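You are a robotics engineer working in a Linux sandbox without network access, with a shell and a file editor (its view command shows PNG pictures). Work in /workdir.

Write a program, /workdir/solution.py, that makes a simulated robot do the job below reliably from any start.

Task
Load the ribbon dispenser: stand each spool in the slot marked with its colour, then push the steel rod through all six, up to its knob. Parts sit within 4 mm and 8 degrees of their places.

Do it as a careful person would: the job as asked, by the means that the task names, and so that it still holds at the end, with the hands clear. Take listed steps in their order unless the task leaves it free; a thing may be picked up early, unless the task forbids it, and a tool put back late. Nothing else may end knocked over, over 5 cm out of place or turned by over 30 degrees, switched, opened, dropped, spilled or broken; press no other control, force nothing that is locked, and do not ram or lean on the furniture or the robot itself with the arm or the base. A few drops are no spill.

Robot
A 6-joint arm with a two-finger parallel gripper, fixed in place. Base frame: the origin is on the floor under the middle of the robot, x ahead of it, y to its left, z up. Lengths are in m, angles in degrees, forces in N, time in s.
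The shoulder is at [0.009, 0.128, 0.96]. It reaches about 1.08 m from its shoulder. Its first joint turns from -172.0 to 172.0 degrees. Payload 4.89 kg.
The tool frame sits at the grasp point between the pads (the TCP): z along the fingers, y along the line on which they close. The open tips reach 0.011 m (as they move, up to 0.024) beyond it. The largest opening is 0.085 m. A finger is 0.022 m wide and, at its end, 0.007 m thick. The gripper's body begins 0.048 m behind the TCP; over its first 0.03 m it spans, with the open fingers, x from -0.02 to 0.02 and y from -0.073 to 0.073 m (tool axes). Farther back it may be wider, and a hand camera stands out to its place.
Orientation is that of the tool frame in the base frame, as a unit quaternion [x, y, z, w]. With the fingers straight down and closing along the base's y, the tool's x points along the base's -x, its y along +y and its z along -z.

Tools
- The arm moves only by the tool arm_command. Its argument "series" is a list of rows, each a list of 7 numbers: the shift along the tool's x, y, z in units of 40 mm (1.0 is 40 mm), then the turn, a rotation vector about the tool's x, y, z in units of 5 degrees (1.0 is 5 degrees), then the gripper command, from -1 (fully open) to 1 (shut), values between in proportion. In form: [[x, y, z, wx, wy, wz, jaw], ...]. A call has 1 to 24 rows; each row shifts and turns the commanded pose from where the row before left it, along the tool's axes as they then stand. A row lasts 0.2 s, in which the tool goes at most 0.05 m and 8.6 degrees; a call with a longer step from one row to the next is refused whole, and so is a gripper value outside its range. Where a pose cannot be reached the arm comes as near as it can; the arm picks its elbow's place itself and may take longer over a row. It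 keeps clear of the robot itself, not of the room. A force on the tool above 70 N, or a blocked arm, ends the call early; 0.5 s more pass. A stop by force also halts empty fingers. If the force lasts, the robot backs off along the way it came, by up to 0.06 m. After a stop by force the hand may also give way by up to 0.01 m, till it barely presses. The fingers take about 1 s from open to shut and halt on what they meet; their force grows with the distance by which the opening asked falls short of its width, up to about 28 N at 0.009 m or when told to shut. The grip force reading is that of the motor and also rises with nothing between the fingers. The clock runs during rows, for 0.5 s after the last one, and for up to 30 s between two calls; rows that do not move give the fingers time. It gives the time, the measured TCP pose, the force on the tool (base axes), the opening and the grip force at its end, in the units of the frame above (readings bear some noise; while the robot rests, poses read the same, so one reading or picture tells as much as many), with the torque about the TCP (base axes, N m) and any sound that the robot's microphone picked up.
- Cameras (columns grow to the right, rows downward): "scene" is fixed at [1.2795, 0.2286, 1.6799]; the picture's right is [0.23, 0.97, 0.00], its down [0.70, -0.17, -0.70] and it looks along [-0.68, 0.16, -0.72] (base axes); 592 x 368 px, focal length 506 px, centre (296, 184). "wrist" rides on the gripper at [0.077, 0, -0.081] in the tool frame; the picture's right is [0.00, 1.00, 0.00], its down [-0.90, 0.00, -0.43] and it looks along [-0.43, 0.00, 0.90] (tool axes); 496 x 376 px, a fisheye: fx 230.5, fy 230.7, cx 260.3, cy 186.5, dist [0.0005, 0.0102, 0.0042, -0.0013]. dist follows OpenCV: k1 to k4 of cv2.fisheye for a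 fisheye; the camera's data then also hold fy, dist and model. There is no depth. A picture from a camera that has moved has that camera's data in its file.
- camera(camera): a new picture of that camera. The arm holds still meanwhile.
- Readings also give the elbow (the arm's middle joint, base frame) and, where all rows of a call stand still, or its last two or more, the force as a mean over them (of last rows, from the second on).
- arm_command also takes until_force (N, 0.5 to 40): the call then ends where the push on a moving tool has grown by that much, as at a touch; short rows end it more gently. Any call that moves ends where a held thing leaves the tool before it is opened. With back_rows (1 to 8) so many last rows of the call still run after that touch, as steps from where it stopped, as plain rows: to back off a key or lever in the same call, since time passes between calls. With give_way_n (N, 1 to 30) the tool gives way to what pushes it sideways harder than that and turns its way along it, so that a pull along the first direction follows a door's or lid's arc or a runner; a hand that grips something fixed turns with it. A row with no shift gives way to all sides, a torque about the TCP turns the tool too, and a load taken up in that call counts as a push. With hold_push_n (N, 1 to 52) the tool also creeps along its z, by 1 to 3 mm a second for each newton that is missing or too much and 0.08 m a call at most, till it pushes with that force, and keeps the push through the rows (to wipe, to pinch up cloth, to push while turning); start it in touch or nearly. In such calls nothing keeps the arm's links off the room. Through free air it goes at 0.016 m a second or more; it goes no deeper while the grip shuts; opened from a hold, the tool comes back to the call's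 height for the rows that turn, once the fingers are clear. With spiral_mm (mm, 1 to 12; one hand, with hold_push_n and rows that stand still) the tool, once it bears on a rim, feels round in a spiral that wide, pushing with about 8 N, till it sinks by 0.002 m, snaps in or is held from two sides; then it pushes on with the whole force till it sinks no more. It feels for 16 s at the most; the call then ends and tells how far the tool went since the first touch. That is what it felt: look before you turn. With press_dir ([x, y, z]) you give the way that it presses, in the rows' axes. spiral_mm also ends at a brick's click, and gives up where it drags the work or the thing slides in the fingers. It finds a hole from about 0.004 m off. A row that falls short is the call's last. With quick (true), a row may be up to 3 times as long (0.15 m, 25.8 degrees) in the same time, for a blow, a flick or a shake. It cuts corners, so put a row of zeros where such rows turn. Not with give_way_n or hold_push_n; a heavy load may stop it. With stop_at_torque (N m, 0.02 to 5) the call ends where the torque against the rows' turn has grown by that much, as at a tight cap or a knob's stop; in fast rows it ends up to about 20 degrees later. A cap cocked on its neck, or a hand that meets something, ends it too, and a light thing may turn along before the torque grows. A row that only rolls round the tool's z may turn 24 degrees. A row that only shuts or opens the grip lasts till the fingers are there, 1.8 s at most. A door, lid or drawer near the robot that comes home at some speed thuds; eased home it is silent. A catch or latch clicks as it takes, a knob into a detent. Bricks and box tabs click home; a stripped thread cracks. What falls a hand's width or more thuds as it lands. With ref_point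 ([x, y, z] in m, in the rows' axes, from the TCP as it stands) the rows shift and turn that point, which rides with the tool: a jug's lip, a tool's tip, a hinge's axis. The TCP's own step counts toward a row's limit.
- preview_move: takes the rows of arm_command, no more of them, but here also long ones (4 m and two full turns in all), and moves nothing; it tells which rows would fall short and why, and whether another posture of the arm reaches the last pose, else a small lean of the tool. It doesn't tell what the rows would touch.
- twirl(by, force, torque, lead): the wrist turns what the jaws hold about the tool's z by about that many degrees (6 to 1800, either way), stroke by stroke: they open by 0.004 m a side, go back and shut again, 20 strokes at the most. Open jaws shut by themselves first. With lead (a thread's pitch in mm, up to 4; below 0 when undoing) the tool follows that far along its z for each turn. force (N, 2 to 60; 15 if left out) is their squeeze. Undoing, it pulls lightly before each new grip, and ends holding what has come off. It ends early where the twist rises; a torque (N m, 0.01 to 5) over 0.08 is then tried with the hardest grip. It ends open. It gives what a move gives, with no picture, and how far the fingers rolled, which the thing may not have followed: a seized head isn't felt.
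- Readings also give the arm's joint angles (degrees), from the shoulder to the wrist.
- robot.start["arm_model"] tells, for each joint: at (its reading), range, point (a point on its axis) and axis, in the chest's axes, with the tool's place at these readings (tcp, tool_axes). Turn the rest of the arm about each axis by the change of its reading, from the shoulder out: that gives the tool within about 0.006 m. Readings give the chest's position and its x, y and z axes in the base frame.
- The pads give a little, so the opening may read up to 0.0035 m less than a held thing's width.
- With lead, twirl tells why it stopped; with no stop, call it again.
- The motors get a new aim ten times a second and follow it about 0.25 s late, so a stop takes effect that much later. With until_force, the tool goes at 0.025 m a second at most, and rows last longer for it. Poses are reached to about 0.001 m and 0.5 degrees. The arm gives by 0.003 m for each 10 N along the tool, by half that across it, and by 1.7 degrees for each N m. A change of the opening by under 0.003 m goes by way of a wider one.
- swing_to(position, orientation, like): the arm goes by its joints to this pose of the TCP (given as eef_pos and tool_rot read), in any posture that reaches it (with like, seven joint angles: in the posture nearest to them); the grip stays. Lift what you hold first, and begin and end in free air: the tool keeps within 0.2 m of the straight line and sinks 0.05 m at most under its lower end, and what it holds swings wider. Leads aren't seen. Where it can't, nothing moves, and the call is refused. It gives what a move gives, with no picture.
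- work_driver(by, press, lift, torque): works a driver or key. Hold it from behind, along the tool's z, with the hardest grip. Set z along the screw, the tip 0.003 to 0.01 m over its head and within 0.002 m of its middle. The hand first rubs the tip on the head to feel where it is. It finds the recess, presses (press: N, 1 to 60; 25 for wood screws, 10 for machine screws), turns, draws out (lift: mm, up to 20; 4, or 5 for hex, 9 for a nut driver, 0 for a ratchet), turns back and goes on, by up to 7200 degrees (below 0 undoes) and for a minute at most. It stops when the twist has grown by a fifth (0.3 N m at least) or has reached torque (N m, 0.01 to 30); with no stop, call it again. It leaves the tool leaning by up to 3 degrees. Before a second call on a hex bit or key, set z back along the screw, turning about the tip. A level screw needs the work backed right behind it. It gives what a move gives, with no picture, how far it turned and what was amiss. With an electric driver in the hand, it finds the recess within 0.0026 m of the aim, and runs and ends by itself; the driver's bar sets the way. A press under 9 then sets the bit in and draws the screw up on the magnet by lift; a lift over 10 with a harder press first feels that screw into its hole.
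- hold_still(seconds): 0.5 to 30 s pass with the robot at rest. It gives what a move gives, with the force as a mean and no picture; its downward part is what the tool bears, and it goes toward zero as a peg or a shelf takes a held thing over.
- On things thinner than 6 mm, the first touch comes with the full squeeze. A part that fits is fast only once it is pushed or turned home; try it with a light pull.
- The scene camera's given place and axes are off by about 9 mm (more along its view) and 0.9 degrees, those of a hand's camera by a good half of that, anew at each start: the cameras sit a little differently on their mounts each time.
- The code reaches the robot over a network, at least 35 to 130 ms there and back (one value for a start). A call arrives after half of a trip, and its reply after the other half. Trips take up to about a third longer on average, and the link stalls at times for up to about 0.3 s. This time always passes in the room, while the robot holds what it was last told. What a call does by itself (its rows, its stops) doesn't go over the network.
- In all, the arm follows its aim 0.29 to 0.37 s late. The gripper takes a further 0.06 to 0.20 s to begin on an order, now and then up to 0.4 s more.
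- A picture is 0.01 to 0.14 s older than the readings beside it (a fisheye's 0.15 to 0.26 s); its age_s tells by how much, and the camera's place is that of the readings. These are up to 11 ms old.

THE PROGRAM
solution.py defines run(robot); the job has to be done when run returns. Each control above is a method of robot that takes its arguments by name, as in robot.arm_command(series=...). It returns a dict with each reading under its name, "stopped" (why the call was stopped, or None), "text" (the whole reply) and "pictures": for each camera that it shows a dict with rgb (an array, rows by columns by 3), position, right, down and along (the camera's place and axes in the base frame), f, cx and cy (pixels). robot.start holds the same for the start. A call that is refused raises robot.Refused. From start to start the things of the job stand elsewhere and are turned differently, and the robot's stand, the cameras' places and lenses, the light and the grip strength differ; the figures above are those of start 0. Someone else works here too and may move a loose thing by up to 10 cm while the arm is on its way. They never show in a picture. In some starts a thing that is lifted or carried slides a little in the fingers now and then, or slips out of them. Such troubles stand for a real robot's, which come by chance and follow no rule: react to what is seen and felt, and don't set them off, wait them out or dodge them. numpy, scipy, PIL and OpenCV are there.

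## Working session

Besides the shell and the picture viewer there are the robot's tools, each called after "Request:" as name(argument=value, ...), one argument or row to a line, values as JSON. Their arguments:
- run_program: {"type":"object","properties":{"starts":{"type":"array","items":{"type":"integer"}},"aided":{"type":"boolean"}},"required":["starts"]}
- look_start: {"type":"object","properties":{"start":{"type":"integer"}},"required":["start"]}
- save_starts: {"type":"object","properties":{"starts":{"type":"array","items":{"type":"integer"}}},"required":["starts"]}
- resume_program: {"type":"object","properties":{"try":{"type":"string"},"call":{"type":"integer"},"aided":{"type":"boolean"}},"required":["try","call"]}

Start 0 reads:
t: 0.0
eef_pos: [0.3616, 0.2653, 1.0588]
tool_rot: [0.0, 1.0, 0.0, -0.001]
ft_force: [-0.7, 0.5, 0.0]
torque: [0.01, -0.01, 0.02]
finger_gap: 0.085
grip_force: 0.0
joint angles: [21.8, -14.6, 0.0, 114.9, 100.3, 90.0, 21.8]
elbow: [-0.0427, -0.0351, 1.372]
chest position: [-0.0001, -0.0, 0.9599]
chest axes: [[1.0, -0.0004, 0.0], [0.0004, 1.0, 0.0], [0.0, 0.0, 1.0]]
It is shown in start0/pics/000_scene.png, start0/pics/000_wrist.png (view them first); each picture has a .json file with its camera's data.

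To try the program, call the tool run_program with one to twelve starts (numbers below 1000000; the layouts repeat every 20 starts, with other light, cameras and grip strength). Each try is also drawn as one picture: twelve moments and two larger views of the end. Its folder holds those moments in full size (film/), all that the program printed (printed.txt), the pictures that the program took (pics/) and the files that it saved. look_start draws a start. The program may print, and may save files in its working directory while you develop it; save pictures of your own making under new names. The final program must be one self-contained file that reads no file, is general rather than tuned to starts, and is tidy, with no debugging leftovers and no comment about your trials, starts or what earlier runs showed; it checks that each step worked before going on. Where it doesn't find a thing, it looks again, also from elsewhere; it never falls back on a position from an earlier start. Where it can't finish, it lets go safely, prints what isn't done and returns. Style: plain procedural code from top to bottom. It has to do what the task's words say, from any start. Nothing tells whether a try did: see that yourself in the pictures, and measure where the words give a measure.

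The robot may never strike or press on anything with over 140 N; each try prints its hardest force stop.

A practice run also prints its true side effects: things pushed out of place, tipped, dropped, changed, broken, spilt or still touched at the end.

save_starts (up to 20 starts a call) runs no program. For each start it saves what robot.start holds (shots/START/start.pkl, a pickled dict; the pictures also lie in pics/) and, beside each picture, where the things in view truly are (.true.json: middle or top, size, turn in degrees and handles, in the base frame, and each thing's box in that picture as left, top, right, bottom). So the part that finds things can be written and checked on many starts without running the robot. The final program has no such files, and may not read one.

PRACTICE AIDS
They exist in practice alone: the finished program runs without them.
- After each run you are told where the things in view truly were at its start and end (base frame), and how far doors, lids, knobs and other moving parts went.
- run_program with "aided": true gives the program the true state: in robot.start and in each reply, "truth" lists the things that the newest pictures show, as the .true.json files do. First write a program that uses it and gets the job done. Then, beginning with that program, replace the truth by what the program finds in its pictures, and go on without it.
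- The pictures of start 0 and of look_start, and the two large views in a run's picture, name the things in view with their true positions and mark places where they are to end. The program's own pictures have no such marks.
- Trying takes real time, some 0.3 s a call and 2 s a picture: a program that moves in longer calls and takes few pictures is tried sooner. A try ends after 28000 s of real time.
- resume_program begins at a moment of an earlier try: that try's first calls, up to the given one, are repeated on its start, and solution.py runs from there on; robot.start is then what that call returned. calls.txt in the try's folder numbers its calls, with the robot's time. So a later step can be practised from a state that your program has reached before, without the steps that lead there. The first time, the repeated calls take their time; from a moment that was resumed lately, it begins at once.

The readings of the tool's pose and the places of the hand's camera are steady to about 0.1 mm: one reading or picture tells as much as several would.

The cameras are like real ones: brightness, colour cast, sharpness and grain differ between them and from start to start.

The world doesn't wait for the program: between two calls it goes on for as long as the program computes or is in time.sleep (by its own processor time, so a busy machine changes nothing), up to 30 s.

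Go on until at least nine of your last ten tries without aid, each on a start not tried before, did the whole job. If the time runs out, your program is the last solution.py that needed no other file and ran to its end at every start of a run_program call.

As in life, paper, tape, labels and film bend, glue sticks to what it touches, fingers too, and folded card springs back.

```bash
cd /workdir; ls -laR . | head -50; cat start0/pics/*.json; nproc; python -V; pip list 2>/dev/null
```

```text
.:
total 16
drwxr-xr-x  4 agent agent 4096 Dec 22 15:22 .
drwxr-xr-x 22 root  root  4096 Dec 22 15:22 ..
drwxr-xr-x  2 agent agent 4096 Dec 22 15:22 pics
drwxr-xr-x  3 agent agent 4096 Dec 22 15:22 start0

./pics:
total 8
drwxr-xr-x 2 agent agent 4096 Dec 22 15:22 .
drwxr-xr-x 4 agent agent 4096 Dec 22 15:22 ..

./start0:
total 12
drwxr-xr-x 3 agent agent 4096 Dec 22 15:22 .
drwxr-xr-x 4 agent agent 4096 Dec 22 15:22 ..
drwxr-xr-x 2 agent agent 4096 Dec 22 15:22 pics

./start0/pics:
total 560
drwxr-xr-x 2 agent agent   4096 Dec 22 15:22 .
drwxr-xr-x 3 agent agent   4096 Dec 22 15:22 ..
-rw-r--r-- 1 agent agent    197 Jan  1  1970 000_scene.json
-rw-r--r-- 1 agent agent 307325 Jan  1  1970 000_scene.png
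-rw-r--r-- 1 agent agent    268 Jan  1  1970 000_wrist.json
-rw-r--r-- 1 agent agent 242777 Jan  1  1970 000_wrist.png
{"position": [1.2795, 0.2286, 1.6799], "right": [0.2336, 0.9723, 0.0], "down": [0.6956, -0.1672, -0.6987], "along": [-0.6793, 0.1632, -0.7155], "f": 505.5, "cx": 296.0, "cy": 184.0, "age_s": 0.034}{"position": [0.2839, 0.2652, 1.1404], "right": [0.0014, 1.0, 0.0002], "down": [0.9029, -0.0014, 0.43], "along": [0.43, -0.0005, -0.9029], "f": 230.5, "cx": 260.3, "cy": 186.5, "fy": 230.7, "dist": [0.0005, 0.0102, 0.0042, -0.0013], "model": "fisheye", "age_s": 0.241}2
Python 3.13.15
```

View /workdir/start0/pics/000_scene.png

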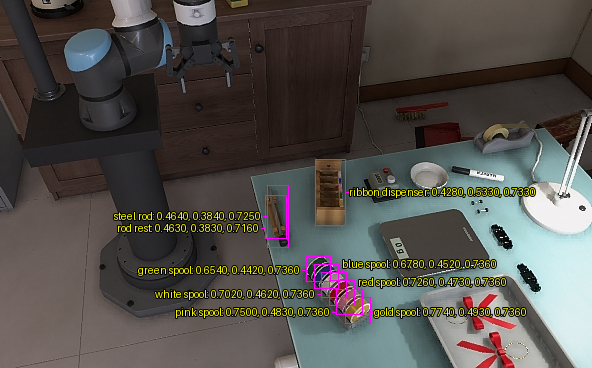

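View /workdir/start0/pics/000_wrist.png

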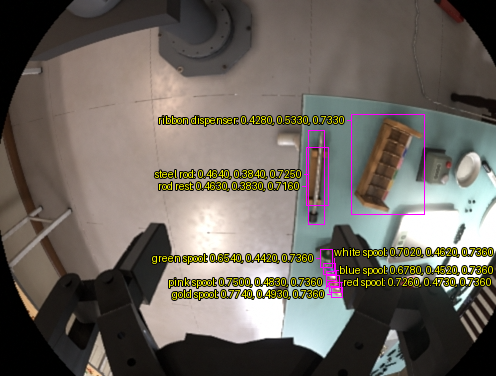

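Request:
save_starts(
  starts=[0,1,2,3,4,5,6,7,8,9,10,11,12,13,14,15,16,17,18,19],
)

```text
shots/0: start.pkl, pics/000_scene.true.json, pics/000_wrist.true.json
shots/1: start.pkl, pics/000_scene.true.json, pics/000_wrist.true.json
shots/2: start.pkl, pics/000_scene.true.json, pics/000_wrist.true.json
shots/3: start.pkl, pics/000_scene.true.json, pics/000_wrist.true.json
shots/4: start.pkl, pics/000_scene.true.json, pics/000_wrist.true.json
shots/5: start.pkl, pics/000_scene.true.json, pics/000_wrist.true.json
shots/6: start.pkl, pics/000_scene.true.json, pics/000_wrist.true.json
shots/7: start.pkl, pics/000_scene.true.json, pics/000_wrist.true.json
shots/8: start.pkl, pics/000_scene.true.json, pics/000_wrist.true.json
shots/9: start.pkl, pics/000_scene.true.json, pics/000_wrist.true.json
shots/10: start.pkl, pics/000_scene.true.json, pics/000_wrist.true.json
shots/11: start.pkl, pics/000_scene.true.json, pics/000_wrist.true.json
shots/12: start.pkl, pics/000_scene.true.json, pics/000_wrist.true.json
shots/13: start.pkl, pics/000_scene.true.json, pics/000_wrist.true.json
shots/14: start.pkl, pics/000_scene.true.json, pics/000_wrist.true.json
shots/15: start.pkl, pics/000_scene.true.json, pics/000_wrist.true.json
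shots/16: start.pkl, pics/000_scene.true.json, pics/000_wrist.true.json
shots/17: start.pkl, pics/000_scene.true.json, pics/000_wrist.true.json
shots/18: start.pkl, pics/000_scene.true.json, pics/000_wrist.true.json
shots/19: start.pkl, pics/000_scene.true.json, pics/000_wrist.true.json
```

```bash
cd /workdir; ls -R shots | head -30; cat shots/0/pics/*.true.json; python -c "
import pickle
d=pickle.load(open('shots/0/start.pkl','rb'))
for k,v in d.items():
    if k!='pictures': print(k,v)
    else:
        for c in v: print(c,{a:b for a,b in v[c].items() if a!='rgb'})
import cv2,scipy,numpy;print(cv2.__version__,scipy.__version__,numpy.__version__)
"
```

```text
shots:
0
1
10
11
12
13
14
15
16
17
18
19
2
3
4
5
6
7
8
9

shots/0:
pics
start.pkl

shots/0/pics:
000_scene.json
000_scene.png
000_scene.true.json
{"time_s": 0.0, "things": [{"name": "ribbon dispenser", "centre": [0.428, 0.533, 0.733], "size": [0.18, 0.068, 0.056], "yaw": 165.0, "tilt": 0, "foot_top_z": [0.705, 0.761], "box": [315, 159, 345, 225]}, {"name": "red spool", "centre": [0.726, 0.473, 0.736], "size": [0.054, 0.054, 0.02], "yaw": -67.0, "tilt": 90, "foot_top_z": [0.708, 0.764], "box": [329, 280, 354, 305]}, {"name": "gold spool", "centre": [0.774, 0.493, 0.736], "size": [0.054, 0.054, 0.02], "yaw": -67.0, "tilt": 90, "foot_top_z": [0.708, 0.764], "box": [345, 297, 370, 323]}, {"name": "green spool", "centre": [0.654, 0.442, 0.736], "size": [0.054, 0.054, 0.02], "yaw": -67.0, "tilt": 90, "foot_top_z": [0.708, 0.764], "box": [306, 256, 330, 281]}, {"name": "pink spool", "centre": [0.75, 0.483, 0.736], "size": [0.054, 0.054, 0.02], "yaw": -67.0, "tilt": 90, "foot_top_z": [0.708, 0.764], "box": [336, 289, 362, 314]}, {"name": "blue spool", "centre": [0.678, 0.452, 0.736], "size": [0.054, 0.054, 0.02], "yaw":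 -67.0, "tilt": 90, "foot_top_z": [0.708, 0.764], "box": [314, 264, 338, 288]}, {"name": "white spool", "centre": [0.702, 0.462, 0.736], "size": [0.054, 0.054, 0.02], "yaw": -67.0, "tilt": 90, "foot_top_z": [0.708, 0.764], "box": [321, 272, 346, 297]}, {"name": "steel rod", "centre": [0.464, 0.384, 0.725], "size": [0.02, 0.02, 0.198], "yaw": -90.0, "tilt": 90, "foot_top_z": [0.713, 0.737], "box": [267, 185, 288, 247]}, {"name": "rod rest", "centre": [0.463, 0.383, 0.716], "size": [0.12, 0.028, 0.022], "yaw": 0.0, "tilt": 0, "foot_top_z": [0.705, 0.727], "box": [265, 195, 286, 238]}]}{"time_s": 0.0, "things": [{"name": "ribbon dispenser", "centre": [0.428, 0.533, 0.733], "size": [0.18, 0.068, 0.056], "yaw": 165.0, "tilt": 0, "foot_top_z": [0.705, 0.761], "box": [351, 114, 424, 214]}, {"name": "red spool", "centre": [0.726, 0.473, 0.736], "size": [0.054, 0.054, 0.02], "yaw": -67.0, "tilt": 90, "foot_top_z": [0.708, 0.764], "box": [326, 275, 339, 286]}, {"name": "gold spool", "centre": [0.774, 0.493, 0.736], "size": [0.054, 0.054, 0.02], "yaw": -67.0, "tilt": 90, "foot_top_z": [0.708, 0.764], "box": [331, 287, 342, 297]}, {"name": "green spool", "centre": [0.654, 0.442, 0.736], "size": [0.054, 0.054, 0.02], "yaw": -67.0, "tilt": 90, "foot_top_z": [0.708, 0.764], "box": [320, 249, 332, 267]}, {"name": "pink spool", "centre": [0.75, 0.483, 0.736], "size": [0.054, 0.054, 0.02], "yaw": -67.0, "tilt": 90, "foot_top_z": [0.708, 0.764], "box": [329, 282, 341, 292]}, {"name": "blue spool", "centre": [0.678, 0.452, 0.736], "size": [0.054, 0.054, 0.02], "yaw": -67.0, "tilt": 90, "foot_top_z": [0.708, 0.764], "box": [323, 263, 335, 274]}, {"name": "white spool", "centre": [0.702, 0.462, 0.736], "size": [0.054, 0.054, 0.02], "yaw": -67.0, "tilt": 90, "foot_top_z": [0.708, 0.764], "box":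 [326, 271, 336, 280]}, {"name": "steel rod", "centre": [0.464, 0.384, 0.725], "size": [0.02, 0.02, 0.198], "yaw": -90.0, "tilt": 90, "foot_top_z": [0.713, 0.737], "box": [308, 130, 324, 224]}, {"name": "rod rest", "centre": [0.463, 0.383, 0.716], "size": [0.12, 0.028, 0.022], "yaw": 0.0, "tilt": 0, "foot_top_z": [0.705, 0.727], "box": [306, 147, 328, 205]}]}stopped None
text t: 0.0
eef_pos: [0.3616, 0.2653, 1.0588]
tool_rot: [0.0, 1.0, 0.0, -0.001]
ft_force: [-0.7, 0.5, 0.0]
torque: [0.01, -0.01, 0.02]
finger_gap: 0.085
grip_force: 0.0
joint angles: [21.8, -14.6, 0.0, 114.9, 100.3, 90.0, 21.8]
elbow: [-0.0427, -0.0351, 1.372]
chest position: [-0.0001, -0.0, 0.9599]
chest axes: [[1.0, -0.0004, 0.0], [0.0004, 1.0, 0.0], [0.0, 0.0, 1.0]]
t 0.0
eef_pos [0.3616, 0.2653, 1.0588]
tool_rot [0.0, 1.0, 0.0, -0.001]
ft_force [-0.7, 0.5, 0.0]
torque [0.01, -0.01, 0.02]
finger_gap 0.085
grip_force 0.0
joint angles [21.8, -14.6, 0.0, 114.9, 100.3, 90.0, 21.8]
elbow [-0.0427, -0.0351, 1.372]
chest position [-0.0001, -0.0, 0.9599]
chest axes [[1.0, -0.0004, 0.0], [0.0004, 1.0, 0.0], [0.0, 0.0, 1.0]]
scene {'position': array([1.2795, 0.2286, 1.6799]), 'right': array([0.2336, 0.9723, 0.    ]), 'down': array([ 0.6956, -0.1672, -0.6987]), 'along': array([-0.6793,  0.1632, -0.7155]), 'f': 505.5, 'cx': 296.0, 'cy': 184.0, 'age_s': 0.034}
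wrist {'position': array([0.2839, 0.2652, 1.1404]), 'right': array([1.4e-03, 1.0e+00, 2.0e-04]), 'down': array([ 0.9029, -0.0014,  0.43  ]), 'along': array([ 4.300e-01, -5.000e-04, -9.029e-01]), 'f': 230.5, 'cx': 260.3, 'cy': 186.5, 'fy': 230.7, 'dist': array([ 0.0005,  0.0102,  0.0042, -0.0013]), 'model': 'fisheye', 'age_s': 0.241}
arm_model {'at': [21.83, -14.57, 0.0, 114.9, 100.28, 89.95, 21.82], 'range': [[-170.0, 170.0], [-95.0, 112.0], [0.0, 0.0], [2.0, 164.0], [-66.0, 273.0], [-170.0, 170.0], [-175.0, 175.0]], 'point': [[0.06, 0.0, 0.0], [0.0087, 0.1281, 0.0], [0.0087, 0.1281, 0.0], [-0.0418, -0.0333, 0.4113], [0.3161, 0.1101, 0.341], [0.2689, 0.228, 0.341], [0.3616, 0.2653, 0.2409]], 'axis': [[0.0, 0.0, 1.0], [-0.3718, 0.9283, 0.0], [0.0, 0.0, 0.0], [-0.3718, 0.9283, 0.0], [0.3718, -0.9283, 0.0], [-0.9283, -0.3718, 0.0009], [-0.0011, 0.0004, -1.0]], 'slides': [False, False, False, False, False, False, False], 'tcp': [0.3615, 0.2653, 0.0989], 'tool_axes': [[-1.0, -0.0001, 0.0011], [-0.0001, 1.0, 0.0004], [-0.0011, 0.0004, -1.0]]}
4.12.0 1.16.1 2.3.5
```

```bash
cd /workdir; cat > /tmp/a.py <<'E'
import pickle,json,numpy as np,cv2
ims=[];ws=[]
for s in range(20):
    d=pickle.load(open(f'shots/{s}/start.pkl','rb'))
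    T={}
    for c in('wrist','scene'):
        for t in json.load(open(f'shots/{s}/pics/000_{c}.true.json'))['things']: T[t['name']]=t
    print(s,d['eef_pos'],d['tool_rot'],d['chest position'],d['pictures']['scene']['position'],d['pictures']['scene']['f'],d['pictures']['scene']['rgb'].shape,d['pictures']['wrist']['f'],d['joint angles'])
    for n,t in T.items(): print('    ',n,t['centre'],t['size'],t['yaw'],t['tilt'],t['foot_top_z'],{k:v for k,v in t.items() if k not in('name','centre','size','yaw','tilt','foot_top_z','box')})
    ims.append(d['pictures']['scene']['rgb']);ws.append(d['pictures']['wrist']['rgb'])
for k in range(0,20,6):
    a=(ims+[ims[0]*0]*4)[k:k+6]
    cv2.imwrite(f'/tmp/sc{k}.png',np.vstack([np.hstack(a[:3]),np.hstack(a[3:])])[...,::-1])
a=ws
cv2.imwrite(f'/tmp/w.png',np.vstack([np.hstack(a[i:i+4]) for i in range(0,12,4)])[...,::-1])
E
python /tmp/a.py
```

```text
0 [0.3616, 0.2653, 1.0588] [0.0, 1.0, 0.0, -0.001] [-0.0001, -0.0, 0.9599] [1.2795 0.2286 1.6799] 505.5 (368, 592, 3) 230.5 [21.8, -14.6, 0.0, 114.9, 100.3, 90.0, 21.8]
     ribbon dispenser [0.428, 0.533, 0.733] [0.18, 0.068, 0.056] 165.0 0 [0.705, 0.761] {}
     red spool [0.726, 0.473, 0.736] [0.054, 0.054, 0.02] -67.0 90 [0.708, 0.764] {}
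     gold spool [0.774, 0.493, 0.736] [0.054, 0.054, 0.02] -67.0 90 [0.708, 0.764] {}
     green spool [0.654, 0.442, 0.736] [0.054, 0.054, 0.02] -67.0 90 [0.708, 0.764] {}
     pink spool [0.75, 0.483, 0.736] [0.054, 0.054, 0.02] -67.0 90 [0.708, 0.764] {}
     blue spool [0.678, 0.452, 0.736] [0.054, 0.054, 0.02] -67.0 90 [0.708, 0.764] {}
     white spool [0.702, 0.462, 0.736] [0.054, 0.054, 0.02] -67.0 90 [0.708, 0.764] {}
     steel rod [0.464, 0.384, 0.725] [0.02, 0.02, 0.198] -90.0 90 [0.713, 0.737] {}
     rod rest [0.463, 0.383, 0.716] [0.12, 0.028, 0.022] 0.0 0 [0.705, 0.727] {}
1 [0.2845, 0.3603, 1.0103] [0.0, 1.0, 0.0, -0.001] [-0.0, 0.0001, 0.9601] [0.8317 0.6609 1.4159] 460.9 (368, 592, 3) 230.5 [39.7, -9.2, 0.0, 118.1, 108.8, 90.0, 39.7]
     ribbon dispenser [0.289, 0.565, 0.733] [0.18, 0.068, 0.056] -175.0 0 [0.705, 0.761] {}
     red spool [0.512, 0.567, 0.736] [0.054, 0.054, 0.02] -77.0 90 [0.708, 0.764] {}
     gold spool [0.563, 0.579, 0.736] [0.054, 0.054, 0.02] -77.0 90 [0.708, 0.764] {}
     green spool [0.436, 0.55, 0.736] [0.054, 0.054, 0.02] -77.0 90 [0.708, 0.764] {}
     pink spool [0.538, 0.573, 0.736] [0.054, 0.054, 0.02] -77.0 90 [0.708, 0.764] {}
     blue spool [0.462, 0.556, 0.736] [0.054, 0.054, 0.02] -77.0 90 [0.708, 0.764] {}
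     white spool [0.487, 0.562, 0.736] [0.054, 0.054, 0.02] -77.0 90 [0.708, 0.764] {}
     steel rod [0.292, 0.458, 0.725] [0.02, 0.02, 0.198] -94.0 90 [0.713, 0.737] {}
     rod rest [0.291, 0.458, 0.716] [0.12, 0.028, 0.022] -4.0 0 [0.705, 0.727] {}
     spool holder [0.5, 0.564, 0.714] [0.16, 0.068, 0.019] 13.0 0 [0.705, 0.724] {}
2 [0.1444, 0.4111, 1.0448] [0.0, 1.0, 0.0, 0.0] [-0.0001, 0.0, 0.9601] [0.4244 0.9826 1.5402] 505.5 (368, 592, 3) 230.5 [59.8, -11.4, 0.0, 114.6, 103.3, 90.0, 59.8]
     ribbon dispenser [0.423, 0.593, 0.733] [0.18, 0.068, 0.056] 174.0 0 [0.705, 0.761] {}
     red spool [0.679, 0.593, 0.736] [0.054, 0.054, 0.02] -73.0 90 [0.708, 0.764] {}
     gold spool [0.729, 0.608, 0.736] [0.054, 0.054, 0.02] -73.0 90 [0.708, 0.764] {}
     green spool [0.604, 0.569, 0.736] [0.054, 0.054, 0.02] -73.0 90 [0.708, 0.764] {}
     pink spool [0.704, 0.6, 0.736] [0.054, 0.054, 0.02] -73.0 90 [0.708, 0.764] {}
     blue spool [0.629, 0.577, 0.736] [0.054, 0.054, 0.02] -73.0 90 [0.708, 0.764] {}
     white spool [0.654, 0.585, 0.736] [0.054, 0.054, 0.02] -73.0 90 [0.708, 0.764] {}
     steel rod [0.463, 0.478, 0.725] [0.02, 0.02, 0.198] -77.0 90 [0.713, 0.737] {}
3 [0.5065, 0.3913, 0.9655] [0.0, 1.0, 0.0, 0.0] [-0.0, 0.0001, 0.9601] [0.8268 0.0155 1.3175] 505.5 (368, 592, 3) 230.5 [28.2, 16.5, 0.0, 97.6, 114.1, 90.0, 28.2]
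     ribbon dispenser [0.546, 0.608, 0.733] [0.18, 0.068, 0.056] 7.0 0 [0.705, 0.761] {}
     red spool [0.687, 0.499, 0.736] [0.054, 0.054, 0.02] -90.0 90 [0.708, 0.764] {}
     gold spool [0.739, 0.499, 0.736] [0.054, 0.054, 0.02] -90.0 90 [0.708, 0.764] {}
     green spool [0.609, 0.498, 0.736] [0.054, 0.054, 0.02] -90.0 90 [0.708, 0.764] {}
     pink spool [0.713, 0.499, 0.736] [0.054, 0.054, 0.02] -90.0 90 [0.708, 0.764] {}
     blue spool [0.635, 0.499, 0.736] [0.054, 0.054, 0.02] -90.0 90 [0.708, 0.764] {}
     white spool [0.661, 0.499, 0.736] [0.054, 0.054, 0.02] -90.0 90 [0.708, 0.764] {}
     steel rod [0.442, 0.495, 0.725] [0.02, 0.02, 0.198] -83.0 90 [0.713, 0.737] {}
     rod rest [0.441, 0.494, 0.716] [0.12, 0.028, 0.022] 7.0 0 [0.705, 0.727] {}
     spool holder [0.674, 0.498, 0.714] [0.16, 0.068, 0.019] 0.0 0 [0.705, 0.724] {}Traceback (most recent call last):
  File "/tmp/a.py", line 9, in <module>
    for n,t in T.items(): print('    ',n,t['centre'],t['size'],t['yaw'],t['tilt'],t['foot_top_z'],{k:v for k,v in t.items() if k not in('name','centre','size','yaw','tilt','foot_top_z','box')})
                                                     ~^^^^^^^^
KeyError: 'size'
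```

View /tmp/sc0.png

```text
The path /tmp/sc0.png does not exist. Please provide a valid path.
```

```bash
cd /workdir; sed -i "s/for n,t in T.items(): print.*/for n,t in T.items():\n        if n not in ('red spool','pink spool','blue spool','white spool'): print('    ',*[v for k,v in t.items() if k not in ('box',)])/" /tmp/a.py; python /tmp/a.py
```

```text
0 [0.3616, 0.2653, 1.0588] [0.0, 1.0, 0.0, -0.001] [-0.0001, -0.0, 0.9599] [1.2795 0.2286 1.6799] 505.5 (368, 592, 3) 230.5 [21.8, -14.6, 0.0, 114.9, 100.3, 90.0, 21.8]
     ribbon dispenser [0.428, 0.533, 0.733] [0.18, 0.068, 0.056] 165.0 0 [0.705, 0.761]
     gold spool [0.774, 0.493, 0.736] [0.054, 0.054, 0.02] -67.0 90 [0.708, 0.764]
     green spool [0.654, 0.442, 0.736] [0.054, 0.054, 0.02] -67.0 90 [0.708, 0.764]
     steel rod [0.464, 0.384, 0.725] [0.02, 0.02, 0.198] -90.0 90 [0.713, 0.737]
     rod rest [0.463, 0.383, 0.716] [0.12, 0.028, 0.022] 0.0 0 [0.705, 0.727]
1 [0.2845, 0.3603, 1.0103] [0.0, 1.0, 0.0, -0.001] [-0.0, 0.0001, 0.9601] [0.8317 0.6609 1.4159] 460.9 (368, 592, 3) 230.5 [39.7, -9.2, 0.0, 118.1, 108.8, 90.0, 39.7]
     ribbon dispenser [0.289, 0.565, 0.733] [0.18, 0.068, 0.056] -175.0 0 [0.705, 0.761]
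     gold spool [0.563, 0.579, 0.736] [0.054, 0.054, 0.02] -77.0 90 [0.708, 0.764]
     green spool [0.436, 0.55, 0.736] [0.054, 0.054, 0.02] -77.0 90 [0.708, 0.764]
     steel rod [0.292, 0.458, 0.725] [0.02, 0.02, 0.198] -94.0 90 [0.713, 0.737]
     rod rest [0.291, 0.458, 0.716] [0.12, 0.028, 0.022] -4.0 0 [0.705, 0.727]
     spool holder [0.5, 0.564, 0.714] [0.16, 0.068, 0.019] 13.0 0 [0.705, 0.724]
2 [0.1444, 0.4111, 1.0448] [0.0, 1.0, 0.0, 0.0] [-0.0001, 0.0, 0.9601] [0.4244 0.9826 1.5402] 505.5 (368, 592, 3) 230.5 [59.8, -11.4, 0.0, 114.6, 103.3, 90.0, 59.8]
     ribbon dispenser [0.423, 0.593, 0.733] [0.18, 0.068, 0.056] 174.0 0 [0.705, 0.761]
     gold spool [0.729, 0.608, 0.736] [0.054, 0.054, 0.02] -73.0 90 [0.708, 0.764]
     green spool [0.604, 0.569, 0.736] [0.054, 0.054, 0.02] -73.0 90 [0.708, 0.764]
     steel rod [0.463, 0.478, 0.725] [0.02, 0.02, 0.198] -77.0 90 [0.713, 0.737]
3 [0.5065, 0.3913, 0.9655] [0.0, 1.0, 0.0, 0.0] [-0.0, 0.0001, 0.9601] [0.8268 0.0155 1.3175] 505.5 (368, 592, 3) 230.5 [28.2, 16.5, 0.0, 97.6, 114.1, 90.0, 28.2]
     ribbon dispenser [0.546, 0.608, 0.733] [0.18, 0.068, 0.056] 7.0 0 [0.705, 0.761]
     gold spool [0.739, 0.499, 0.736] [0.054, 0.054, 0.02] -90.0 90 [0.708, 0.764]
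     green spool [0.609, 0.498, 0.736] [0.054, 0.054, 0.02] -90.0 90 [0.708, 0.764]
     steel rod [0.442, 0.495, 0.725] [0.02, 0.02, 0.198] -83.0 90 [0.713, 0.737]
     rod rest [0.441, 0.494, 0.716] [0.12, 0.028, 0.022] 7.0 0 [0.705, 0.727]
     spool holder [0.674, 0.498, 0.714] [0.16, 0.068, 0.019] 0.0 0 [0.705, 0.724]
     tally counter count key [0.444, 0.742, 0.755] [[0.444, 0.742, 0.76]] slides [0.0, 0.0, -1.0] -0.0 [0.0, 0.005]
     tally counter clear key [0.41, 0.742, 0.755] [[0.41, 0.742, 0.76]] slides [0.0, 0.0, -1.0] -0.0 [0.0, 0.005]
     tally counter [0.43, 0.73, 0.728] [0.085, 0.075, 0.046] 180.0 0 [0.705, 0.751]
     kitchen scale tare button [0.69, 0.694, 0.724] [[0.69, 0.694, 0.726]] slides [0.0, 0.0, -1.0] -0.0 [0.0, 0.002]
4 [0.1296, 0.5233, 1.0107] [0.0, 1.0, 0.0, 0.0] [0.0001, 0.0, 0.96] [ 0.9149 -0.0672  1.3342] 505.5 (368, 592, 3) 230.5 [67.7, 5.5, 0.0, 103.9, 109.4, 90.0, 67.8]
     ribbon dispenser [0.537, 0.525, 0.733] [0.18, 0.068, 0.056] 2.0 0 [0.705, 0.761]
     gold spool [0.765, 0.411, 0.736] [0.054, 0.054, 0.02] -100.0 90 [0.708, 0.764]
     green spool [0.637, 0.434, 0.736] [0.054, 0.054, 0.02] -100.0 90 [0.708, 0.764]
     steel rod [0.45, 0.417, 0.725] [0.02, 0.02, 0.198] -103.0 90 [0.713, 0.737]
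     tally counter clear key [0.41, 0.692, 0.755] [[0.41, 0.692, 0.76]] slides [0.0, 0.0, -1.0] -0.0 [0.0, 0.005]
     tally counter count key [0.444, 0.692, 0.755] [[0.444, 0.692, 0.76]] slides [0.0, 0.0, -1.0] -0.0 [0.0, 0.005]
     tally counter [0.43, 0.68, 0.728] [0.085, 0.075, 0.046] 180.0 0 [0.705, 0.751]
5 [0.268, 0.3812, 1.025] [0.0, 1.0, 0.0, 0.0] [0.0001, 0.0, 0.9602] [0.6006 0.8786 1.4246] 479.9 (368, 592, 3) 230.5 [43.4, -8.4, 0.0, 115.3, 106.9, 90.0, 43.4]
     ribbon dispenser [0.305, 0.661, 0.733] [0.18, 0.068, 0.056] 177.0 0 [0.705, 0.761]
     gold spool [0.523, 0.527, 0.736] [0.054, 0.054, 0.02] -95.0 90 [0.708, 0.764]
     green spool [0.394, 0.537, 0.736] [0.054, 0.054, 0.02] -95.0 90 [0.708, 0.764]
     steel rod [0.254, 0.58, 0.725] [0.02, 0.02, 0.198] -95.0 90 [0.713, 0.737]
     rod rest [0.253, 0.579, 0.716] [0.12, 0.028, 0.022] -5.0 0 [0.705, 0.727]
     spool holder [0.458, 0.531, 0.714] [0.16, 0.068, 0.019] -5.0 0 [0.705, 0.724]
6 [0.5079, 0.2371, 0.9837] [0.0, 1.0, 0.0, 0.0] [0.0002, -0.0001, 0.9601] [1.0337 0.3008 1.4263] 496.5 (368, 592, 3) 230.5 [12.5, 4.1, 0.0, 109.7, 113.8, 90.0, 12.5]
     ribbon dispenser [0.44, 0.617, 0.733] [0.18, 0.068, 0.056] -11.0 0 [0.705, 0.761]
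     gold spool [0.732, 0.592, 0.736] [0.054, 0.054, 0.02] -73.0 90 [0.708, 0.764]
     green spool [0.607, 0.554, 0.736] [0.054, 0.054, 0.02] -73.0 90 [0.708, 0.764]
     steel rod [0.422, 0.521, 0.725] [0.02, 0.02, 0.198] -97.0 90 [0.713, 0.737]
     rod rest [0.421, 0.52, 0.716] [0.12, 0.028, 0.022] -7.0 0 [0.705, 0.727]
7 [0.4318, 0.2795, 1.0487] [0.0, 1.0, 0.0, 0.0] [0.0, -0.0, 0.9599] [0.8511 0.5478 1.4181] 415.0 (368, 592, 3) 230.5 [20.2, -4.8, 0.0, 108.5, 103.7, 90.0, 20.2]
     ribbon dispenser [0.293, 0.598, 0.733] [0.18, 0.068, 0.056] -1.0 0 [0.705, 0.761]
     gold spool [0.559, 0.556, 0.736] [0.054, 0.054, 0.02] -77.0 90 [0.708, 0.764]
     green spool [0.432, 0.527, 0.736] [0.054, 0.054, 0.02] -77.0 90 [0.708, 0.764]
     steel rod [0.288, 0.527, 0.725] [0.02, 0.02, 0.198] -89.0 90 [0.713, 0.737]
     spool holder [0.495, 0.54, 0.714] [0.16, 0.068, 0.019] 13.0 0 [0.705, 0.724]
     rod rest [0.287, 0.526, 0.716] [0.12, 0.028, 0.022] 1.0 0 [0.705, 0.727]
8 [0.2872, 0.3672, 0.9761] [0.0, 1.0, 0.0, -0.001] [0.0001, -0.0001, 0.9601] [0.6876 0.8949 1.362 ] 470.5 (368, 592, 3) 230.5 [40.2, -6.1, 0.0, 120.9, 114.7, 90.0, 40.2]
     ribbon dispenser [0.294, 0.516, 0.733] [0.18, 0.068, 0.056] 11.0 0 [0.705, 0.761]
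     gold spool [0.588, 0.5, 0.736] [0.054, 0.054, 0.02] -96.0 90 [0.708, 0.764]
     green spool [0.458, 0.513, 0.736] [0.054, 0.054, 0.02] -96.0 90 [0.708, 0.764]
     steel rod [0.276, 0.414, 0.725] [0.02, 0.02, 0.198] -94.0 90 [0.713, 0.737]
     rod rest [0.275, 0.413, 0.716] [0.12, 0.028, 0.022] -4.0 0 [0.705, 0.727]
     spool holder [0.523, 0.506, 0.714] [0.16, 0.068, 0.019] -6.0 0 [0.705, 0.724]
     tally counter count key [0.294, 0.692, 0.755] [[0.294, 0.692, 0.76]] slides [0.0, 0.0, -1.0] -0.0 [0.0, 0.005]
     tally counter clear key [0.26, 0.692, 0.755] [[0.26, 0.692, 0.76]] slides [0.0, 0.0, -1.0] -0.0 [0.0, 0.005]
     tally counter [0.28, 0.68, 0.728] [0.085, 0.075, 0.046] 180.0 0 [0.705, 0.751]
9 [-0.0077, 0.4614, 0.9942] [0.0, 1.0, 0.0, 0.0] [0.0, -0.0001, 0.9601] [-0.2002  0.7232  1.4895] 505.5 (368, 592, 3) 230.5 [81.7, -2.2, 0.0, 114.5, 112.2, 90.0, 81.7]
     ribbon dispenser [0.345, 0.545, 0.733] [0.18, 0.068, 0.056] 1.0 0 [0.705, 0.761]
     gold spool [0.693, 0.594, 0.736] [0.054, 0.054, 0.02] -94.0 90 [0.708, 0.764]
     green spool [0.564, 0.604, 0.736] [0.054, 0.054, 0.02] -94.0 90 [0.708, 0.764]
     steel rod [0.371, 0.449, 0.725] [0.02, 0.02, 0.198] -97.0 90 [0.713, 0.737]
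10 [0.556, 0.3198, 1.0167] [-0.001, 1.0, 0.0, 0.001] [-0.0, 0.0, 0.96] [0.7557 0.4012 1.4932] 429.2 (368, 592, 3) 230.5 [19.7, 13.5, 0.0, 93.4, 107.1, 90.0, 19.6]
     ribbon dispenser [0.219, 0.538, 0.733] [0.18, 0.068, 0.056] 35.0 0 [0.705, 0.761]
     gold spool [0.534, 0.511, 0.736] [0.054, 0.054, 0.02] -116.0 90 [0.708, 0.764]
     green spool [0.417, 0.568, 0.736] [0.054, 0.054, 0.02] -116.0 90 [0.708, 0.764]
     steel rod [0.243, 0.395, 0.725] [0.02, 0.02, 0.198] -91.0 90 [0.713, 0.737]
     spool holder [0.475, 0.539, 0.714] [0.16, 0.068, 0.019] -26.0 0 [0.705, 0.724]
     kitchen scale tare button [0.49, 0.644, 0.724] [[0.49, 0.644, 0.726]] slides [0.0, 0.0, -1.0] -0.0 [0.0, 0.002]
     rod rest [0.242, 0.394, 0.716] [0.12, 0.028, 0.022] -1.0 0 [0.705, 0.727]
11 [0.5703, 0.0787, 1.0301] [0.001, 1.0, 0.0, 0.0] [0.0001, -0.0001, 0.9599] [-0.1202  0.7913  1.4324] 422.6 (368, 592, 3) 230.5 [-6.3, 3.1, 0.0, 103.5, 106.6, 90.0, -6.2]
     ribbon dispenser [0.319, 0.72, 0.733] [0.18, 0.068, 0.056] 7.0 0 [0.705, 0.761]
     gold spool [0.636, 0.582, 0.736] [0.054, 0.054, 0.02] -115.0 90 [0.708, 0.764]
     green spool [0.518, 0.636, 0.736] [0.054, 0.054, 0.02] -115.0 90 [0.708, 0.764]
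     steel rod [0.334, 0.617, 0.725] [0.02, 0.02, 0.198] -73.0 90 [0.713, 0.737]
12 [0.3498, 0.4134, 0.9963] [0.0, 1.0, 0.0, 0.0] [0.0, 0.0, 0.9599] [0.6435 0.8498 1.485 ] 505.5 (368, 592, 3) 230.5 [39.6, 3.1, 0.0, 108.8, 111.9, 90.0, 39.6]
     ribbon dispenser [0.383, 0.547, 0.733] [0.18, 0.068, 0.056] -5.0 0 [0.705, 0.761]
     gold spool [0.698, 0.489, 0.736] [0.054, 0.054, 0.02] -90.0 90 [0.708, 0.764]
     green spool [0.568, 0.49, 0.736] [0.054, 0.054, 0.02] -90.0 90 [0.708, 0.764]
     steel rod [0.429, 0.456, 0.725] [0.02, 0.02, 0.198] -87.0 90 [0.713, 0.737]
     rod rest [0.428, 0.455, 0.716] [0.12, 0.028, 0.022] 3.0 0 [0.705, 0.727]
     tally counter clear key [0.36, 0.742, 0.755] [[0.36, 0.742, 0.76]] slides [0.0, 0.0, -1.0] -0.0 [0.0, 0.005]
     spool holder [0.633, 0.489, 0.714] [0.16, 0.068, 0.019] 0.0 0 [0.705, 0.724]
     tally counter count key [0.394, 0.742, 0.755] [[0.394, 0.742, 0.76]] slides [0.0, 0.0, -1.0] -0.0 [0.0, 0.005]
     tally counter [0.38, 0.73, 0.728] [0.085, 0.075, 0.046] 180.0 0 [0.705, 0.751]
13 [0.3555, 0.3451, 1.0387] [0.001, 1.0, 0.0, 0.0] [-0.0, 0.0001, 0.9599] [ 0.4963 -0.1724  1.3539] 505.5 (368, 592, 3) 230.5 [32.3, -6.0, 0.0, 111.0, 105.0, 90.0, 32.4]
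     ribbon dispenser [0.402, 0.482, 0.733] [0.18, 0.068, 0.056] 28.0 0 [0.705, 0.761]
     gold spool [0.742, 0.448, 0.736] [0.054, 0.054, 0.02] -91.0 90 [0.708, 0.764]
     green spool [0.612, 0.45, 0.736] [0.054, 0.054, 0.02] -91.0 90 [0.708, 0.764]
     steel rod [0.384, 0.358, 0.725] [0.02, 0.02, 0.198] -98.0 90 [0.713, 0.737]
     rod rest [0.383, 0.358, 0.716] [0.12, 0.028, 0.022] -8.0 0 [0.705, 0.727]
     tally counter clear key [0.36, 0.642, 0.755] [[0.36, 0.642, 0.76]] slides [0.0, 0.0, -1.0] -0.0 [0.0, 0.005]
     tally counter count key [0.394, 0.642, 0.755] [[0.394, 0.642, 0.76]] slides [0.0, 0.0, -1.0] -0.0 [0.0, 0.005]
     tally counter [0.38, 0.63, 0.728] [0.085, 0.075, 0.046] 180.0 0 [0.705, 0.751]
14 [0.1019, 0.6059, 0.9653] [0.0, 1.0, 0.0, 0.0] [-0.0001, 0.0, 0.9599] [0.5846 0.926  1.4021] 505.5 (368, 592, 3) 230.5 [73.3, 18.2, 0.0, 95.3, 113.5, 90.0, 73.3]
     ribbon dispenser [0.301, 0.452, 0.733] [0.18, 0.068, 0.056] -8.0 0 [0.705, 0.761]
     gold spool [0.572, 0.406, 0.736] [0.054, 0.054, 0.02] -119.0 90 [0.708, 0.764]
     green spool [0.457, 0.468, 0.736] [0.054, 0.054, 0.02] -119.0 90 [0.708, 0.764]
     steel rod [0.271, 0.355, 0.725] [0.02, 0.02, 0.198] -99.0 90 [0.713, 0.737]
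     tally counter clear key [0.26, 0.642, 0.755] [[0.26, 0.642, 0.76]] slides [0.0, 0.0, -1.0] -0.0 [0.0, 0.005]
     tally counter count key [0.294, 0.642, 0.755] [[0.294, 0.642, 0.76]] slides [0.0, 0.0, -1.0] -0.0 [0.0, 0.005]
     tally counter [0.28, 0.63, 0.728] [0.085, 0.075, 0.046] 180.0 0 [0.705, 0.751]
     small dish [0.28, 0.76, 0.718] [0.1, 0.098, 0.025] 180.0 0 [0.705, 0.73]
     marker cap [0.27, 0.86, 0.714] [0.019, 0.018, 0.046] 150.0 90 [0.703, 0.726]
     rod rest [0.27, 0.354, 0.716] [0.12, 0.028, 0.022] -9.0 0 [0.705, 0.727]
     marker pen [0.295, 0.904, 0.713] [0.018, 0.018, 0.122] 150.0 90 [0.703, 0.724]
15 [0.249, 0.4844, 0.9834] [0.0, 1.0, 0.0, 0.0] [-0.0, -0.0, 0.9598] [0.9349 0.1946 1.3092] 451.6 (368, 592, 3) 230.5 [53.7, 5.9, 0.0, 107.8, 113.7, 90.0, 53.7]
     ribbon dispenser [0.337, 0.536, 0.733] [0.18, 0.068, 0.056] 7.0 0 [0.705, 0.761]
     gold spool [0.626, 0.425, 0.736] [0.054, 0.054, 0.02] -90.0 90 [0.708, 0.764]
     green spool [0.496, 0.426, 0.736] [0.054, 0.054, 0.02] -90.0 90 [0.708, 0.764]
     steel rod [0.324, 0.396, 0.725] [0.02, 0.02, 0.198] -87.0 90 [0.713, 0.737]
     rod rest [0.323, 0.395, 0.716] [0.12, 0.028, 0.022] 3.0 0 [0.705, 0.727]
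     tally counter clear key [0.31, 0.692, 0.755] [[0.31, 0.692, 0.76]] slides [0.0, 0.0, -1.0] -0.0 [0.0, 0.005]
     tally counter count key [0.344, 0.692, 0.755] [[0.344, 0.692, 0.76]] slides [0.0, 0.0, -1.0] -0.0 [0.0, 0.005]
     tally counter [0.33, 0.68, 0.728] [0.085, 0.075, 0.046] 180.0 0 [0.705, 0.751]
     spool holder [0.561, 0.425, 0.714] [0.16, 0.068, 0.019] 0.0 0 [0.705, 0.724]
     small dish [0.33, 0.81, 0.718] [0.1, 0.098, 0.025] 180.0 0 [0.705, 0.73]
16 [0.0335, 0.499, 0.9712] [0.0, 1.0, 0.0, 0.0] [0.0, -0.0, 0.96] [0.3697 0.9634 1.5286] 505.5 (368, 592, 3) 230.5 [77.5, 3.9, 0.0, 112.0, 115.8, 90.0, 77.5]
     ribbon dispenser [0.285, 0.637, 0.733] [0.18, 0.068, 0.056] -15.0 0 [0.705, 0.761]
     gold spool [0.619, 0.537, 0.736] [0.054, 0.054, 0.02] -116.0 90 [0.708, 0.764]
     green spool [0.502, 0.594, 0.736] [0.054, 0.054, 0.02] -116.0 90 [0.708, 0.764]
     steel rod [0.346, 0.522, 0.725] [0.02, 0.02, 0.198] -103.0 90 [0.713, 0.737]
     rod rest [0.345, 0.522, 0.716] [0.12, 0.028, 0.022] -13.0 0 [0.705, 0.727]
     tally counter clear key [0.26, 0.792, 0.755] [[0.26, 0.792, 0.76]] slides [0.0, 0.0, -1.0] -0.0 [0.0, 0.005]
     tally counter [0.28, 0.78, 0.728] [0.085, 0.075, 0.046] 180.0 0 [0.705, 0.751]
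     tally counter count key [0.294, 0.792, 0.755] [[0.294, 0.792, 0.76]] slides [0.0, 0.0, -1.0] -0.0 [0.0, 0.005]
17 [0.5373, 0.1592, 1.0046] [0.0, 1.0, 0.002, 0.0] [0.0, -0.0, 0.9601] [0.9199 1.025  1.5852] 505.5 (368, 592, 3) 230.5 [3.0, 2.4, 0.0, 108.2, 110.6, 89.8, 2.9]
     ribbon dispenser [0.318, 0.535, 0.733] [0.18, 0.068, 0.056] 9.0 0 [0.705, 0.761]
     gold spool [0.59, 0.486, 0.736] [0.054, 0.054, 0.02] -117.0 90 [0.708, 0.764]
     green spool [0.474, 0.545, 0.736] [0.054, 0.054, 0.02] -117.0 90 [0.708, 0.764]
     steel rod [0.366, 0.403, 0.725] [0.02, 0.02, 0.198] -97.0 90 [0.713, 0.737]
     rod rest [0.365, 0.402, 0.716] [0.12, 0.028, 0.022] -7.0 0 [0.705, 0.727]
18 [0.487, 0.4102, 1.0507] [0.0, 1.0, 0.0, 0.0] [-0.0002, 0.0001, 0.96] [0.928  0.5465 1.3324] 451.3 (368, 592, 3) 230.5 [30.8, 12.7, 0.0, 89.4, 102.0, 90.0, 30.8]
     ribbon dispenser [0.309, 0.487, 0.733] [0.18, 0.068, 0.056] 13.0 0 [0.705, 0.761]
     gold spool [0.583, 0.471, 0.736] [0.054, 0.054, 0.02] -105.0 90 [0.708, 0.764]
     green spool [0.457, 0.505, 0.736] [0.054, 0.054, 0.02] -105.0 90 [0.708, 0.764]
     steel rod [0.379, 0.393, 0.725] [0.02, 0.02, 0.198] -92.0 90 [0.713, 0.737]
     spool holder [0.52, 0.487, 0.714] [0.16, 0.068, 0.019] -15.0 0 [0.705, 0.724]
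     rod rest [0.378, 0.393, 0.716] [0.12, 0.028, 0.022] -2.0 0 [0.705, 0.727]
     kitchen scale tare button [0.54, 0.594, 0.724] [[0.54, 0.594, 0.726]] slides [0.0, 0.0, -1.0] -0.0 [0.0, 0.002]
     tally counter count key [0.294, 0.642, 0.755] [[0.294, 0.642, 0.76]] slides [0.0, 0.0, -1.0] -0.0 [0.0, 0.005]
     kitchen scale [0.485, 0.68, 0.714] [0.17, 0.22, 0.018] 0.0 0 [0.705, 0.723]
     tally counter clear key [0.26, 0.642, 0.755] [[0.26, 0.642, 0.76]] slides [0.0, 0.0, -1.0] -0.0 [0.0, 0.005]
     tally counter [0.28, 0.63, 0.728] [0.085, 0.075, 0.046] 180.0 0 [0.705, 0.751]
19 [0.0474, 0.5649, 1.0352] [0.0, 1.0, 0.0, 0.0] [0.0001, -0.0001, 0.9598] [0.7863 0.2261 1.5402] 472.6 (368, 592, 3) 230.5 [77.6, 9.5, 0.0, 95.5, 105.1, 90.0, 77.6]
     ribbon dispenser [0.397, 0.584, 0.733] [0.18, 0.068, 0.056] 179.0 0 [0.705, 0.761]
     gold spool [0.684, 0.591, 0.736] [0.054, 0.054, 0.02] -68.0 90 [0.708, 0.764]
     green spool [0.564, 0.542, 0.736] [0.054, 0.054, 0.02] -68.0 90 [0.708, 0.764]
     steel rod [0.397, 0.476, 0.725] [0.02, 0.02, 0.198] -92.0 90 [0.713, 0.737]
     tally counter clear key [0.31, 0.742, 0.755] [[0.31, 0.742, 0.76]] slides [0.0, 0.0, -1.0] -0.0 [0.0, 0.005]
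     tally counter count key [0.344, 0.742, 0.755] [[0.344, 0.742, 0.76]] slides [0.0, 0.0, -1.0] -0.0 [0.0, 0.005]
     tally counter [0.33, 0.73, 0.728] [0.085, 0.075, 0.046] 180.0 0 [0.705, 0.751]
```

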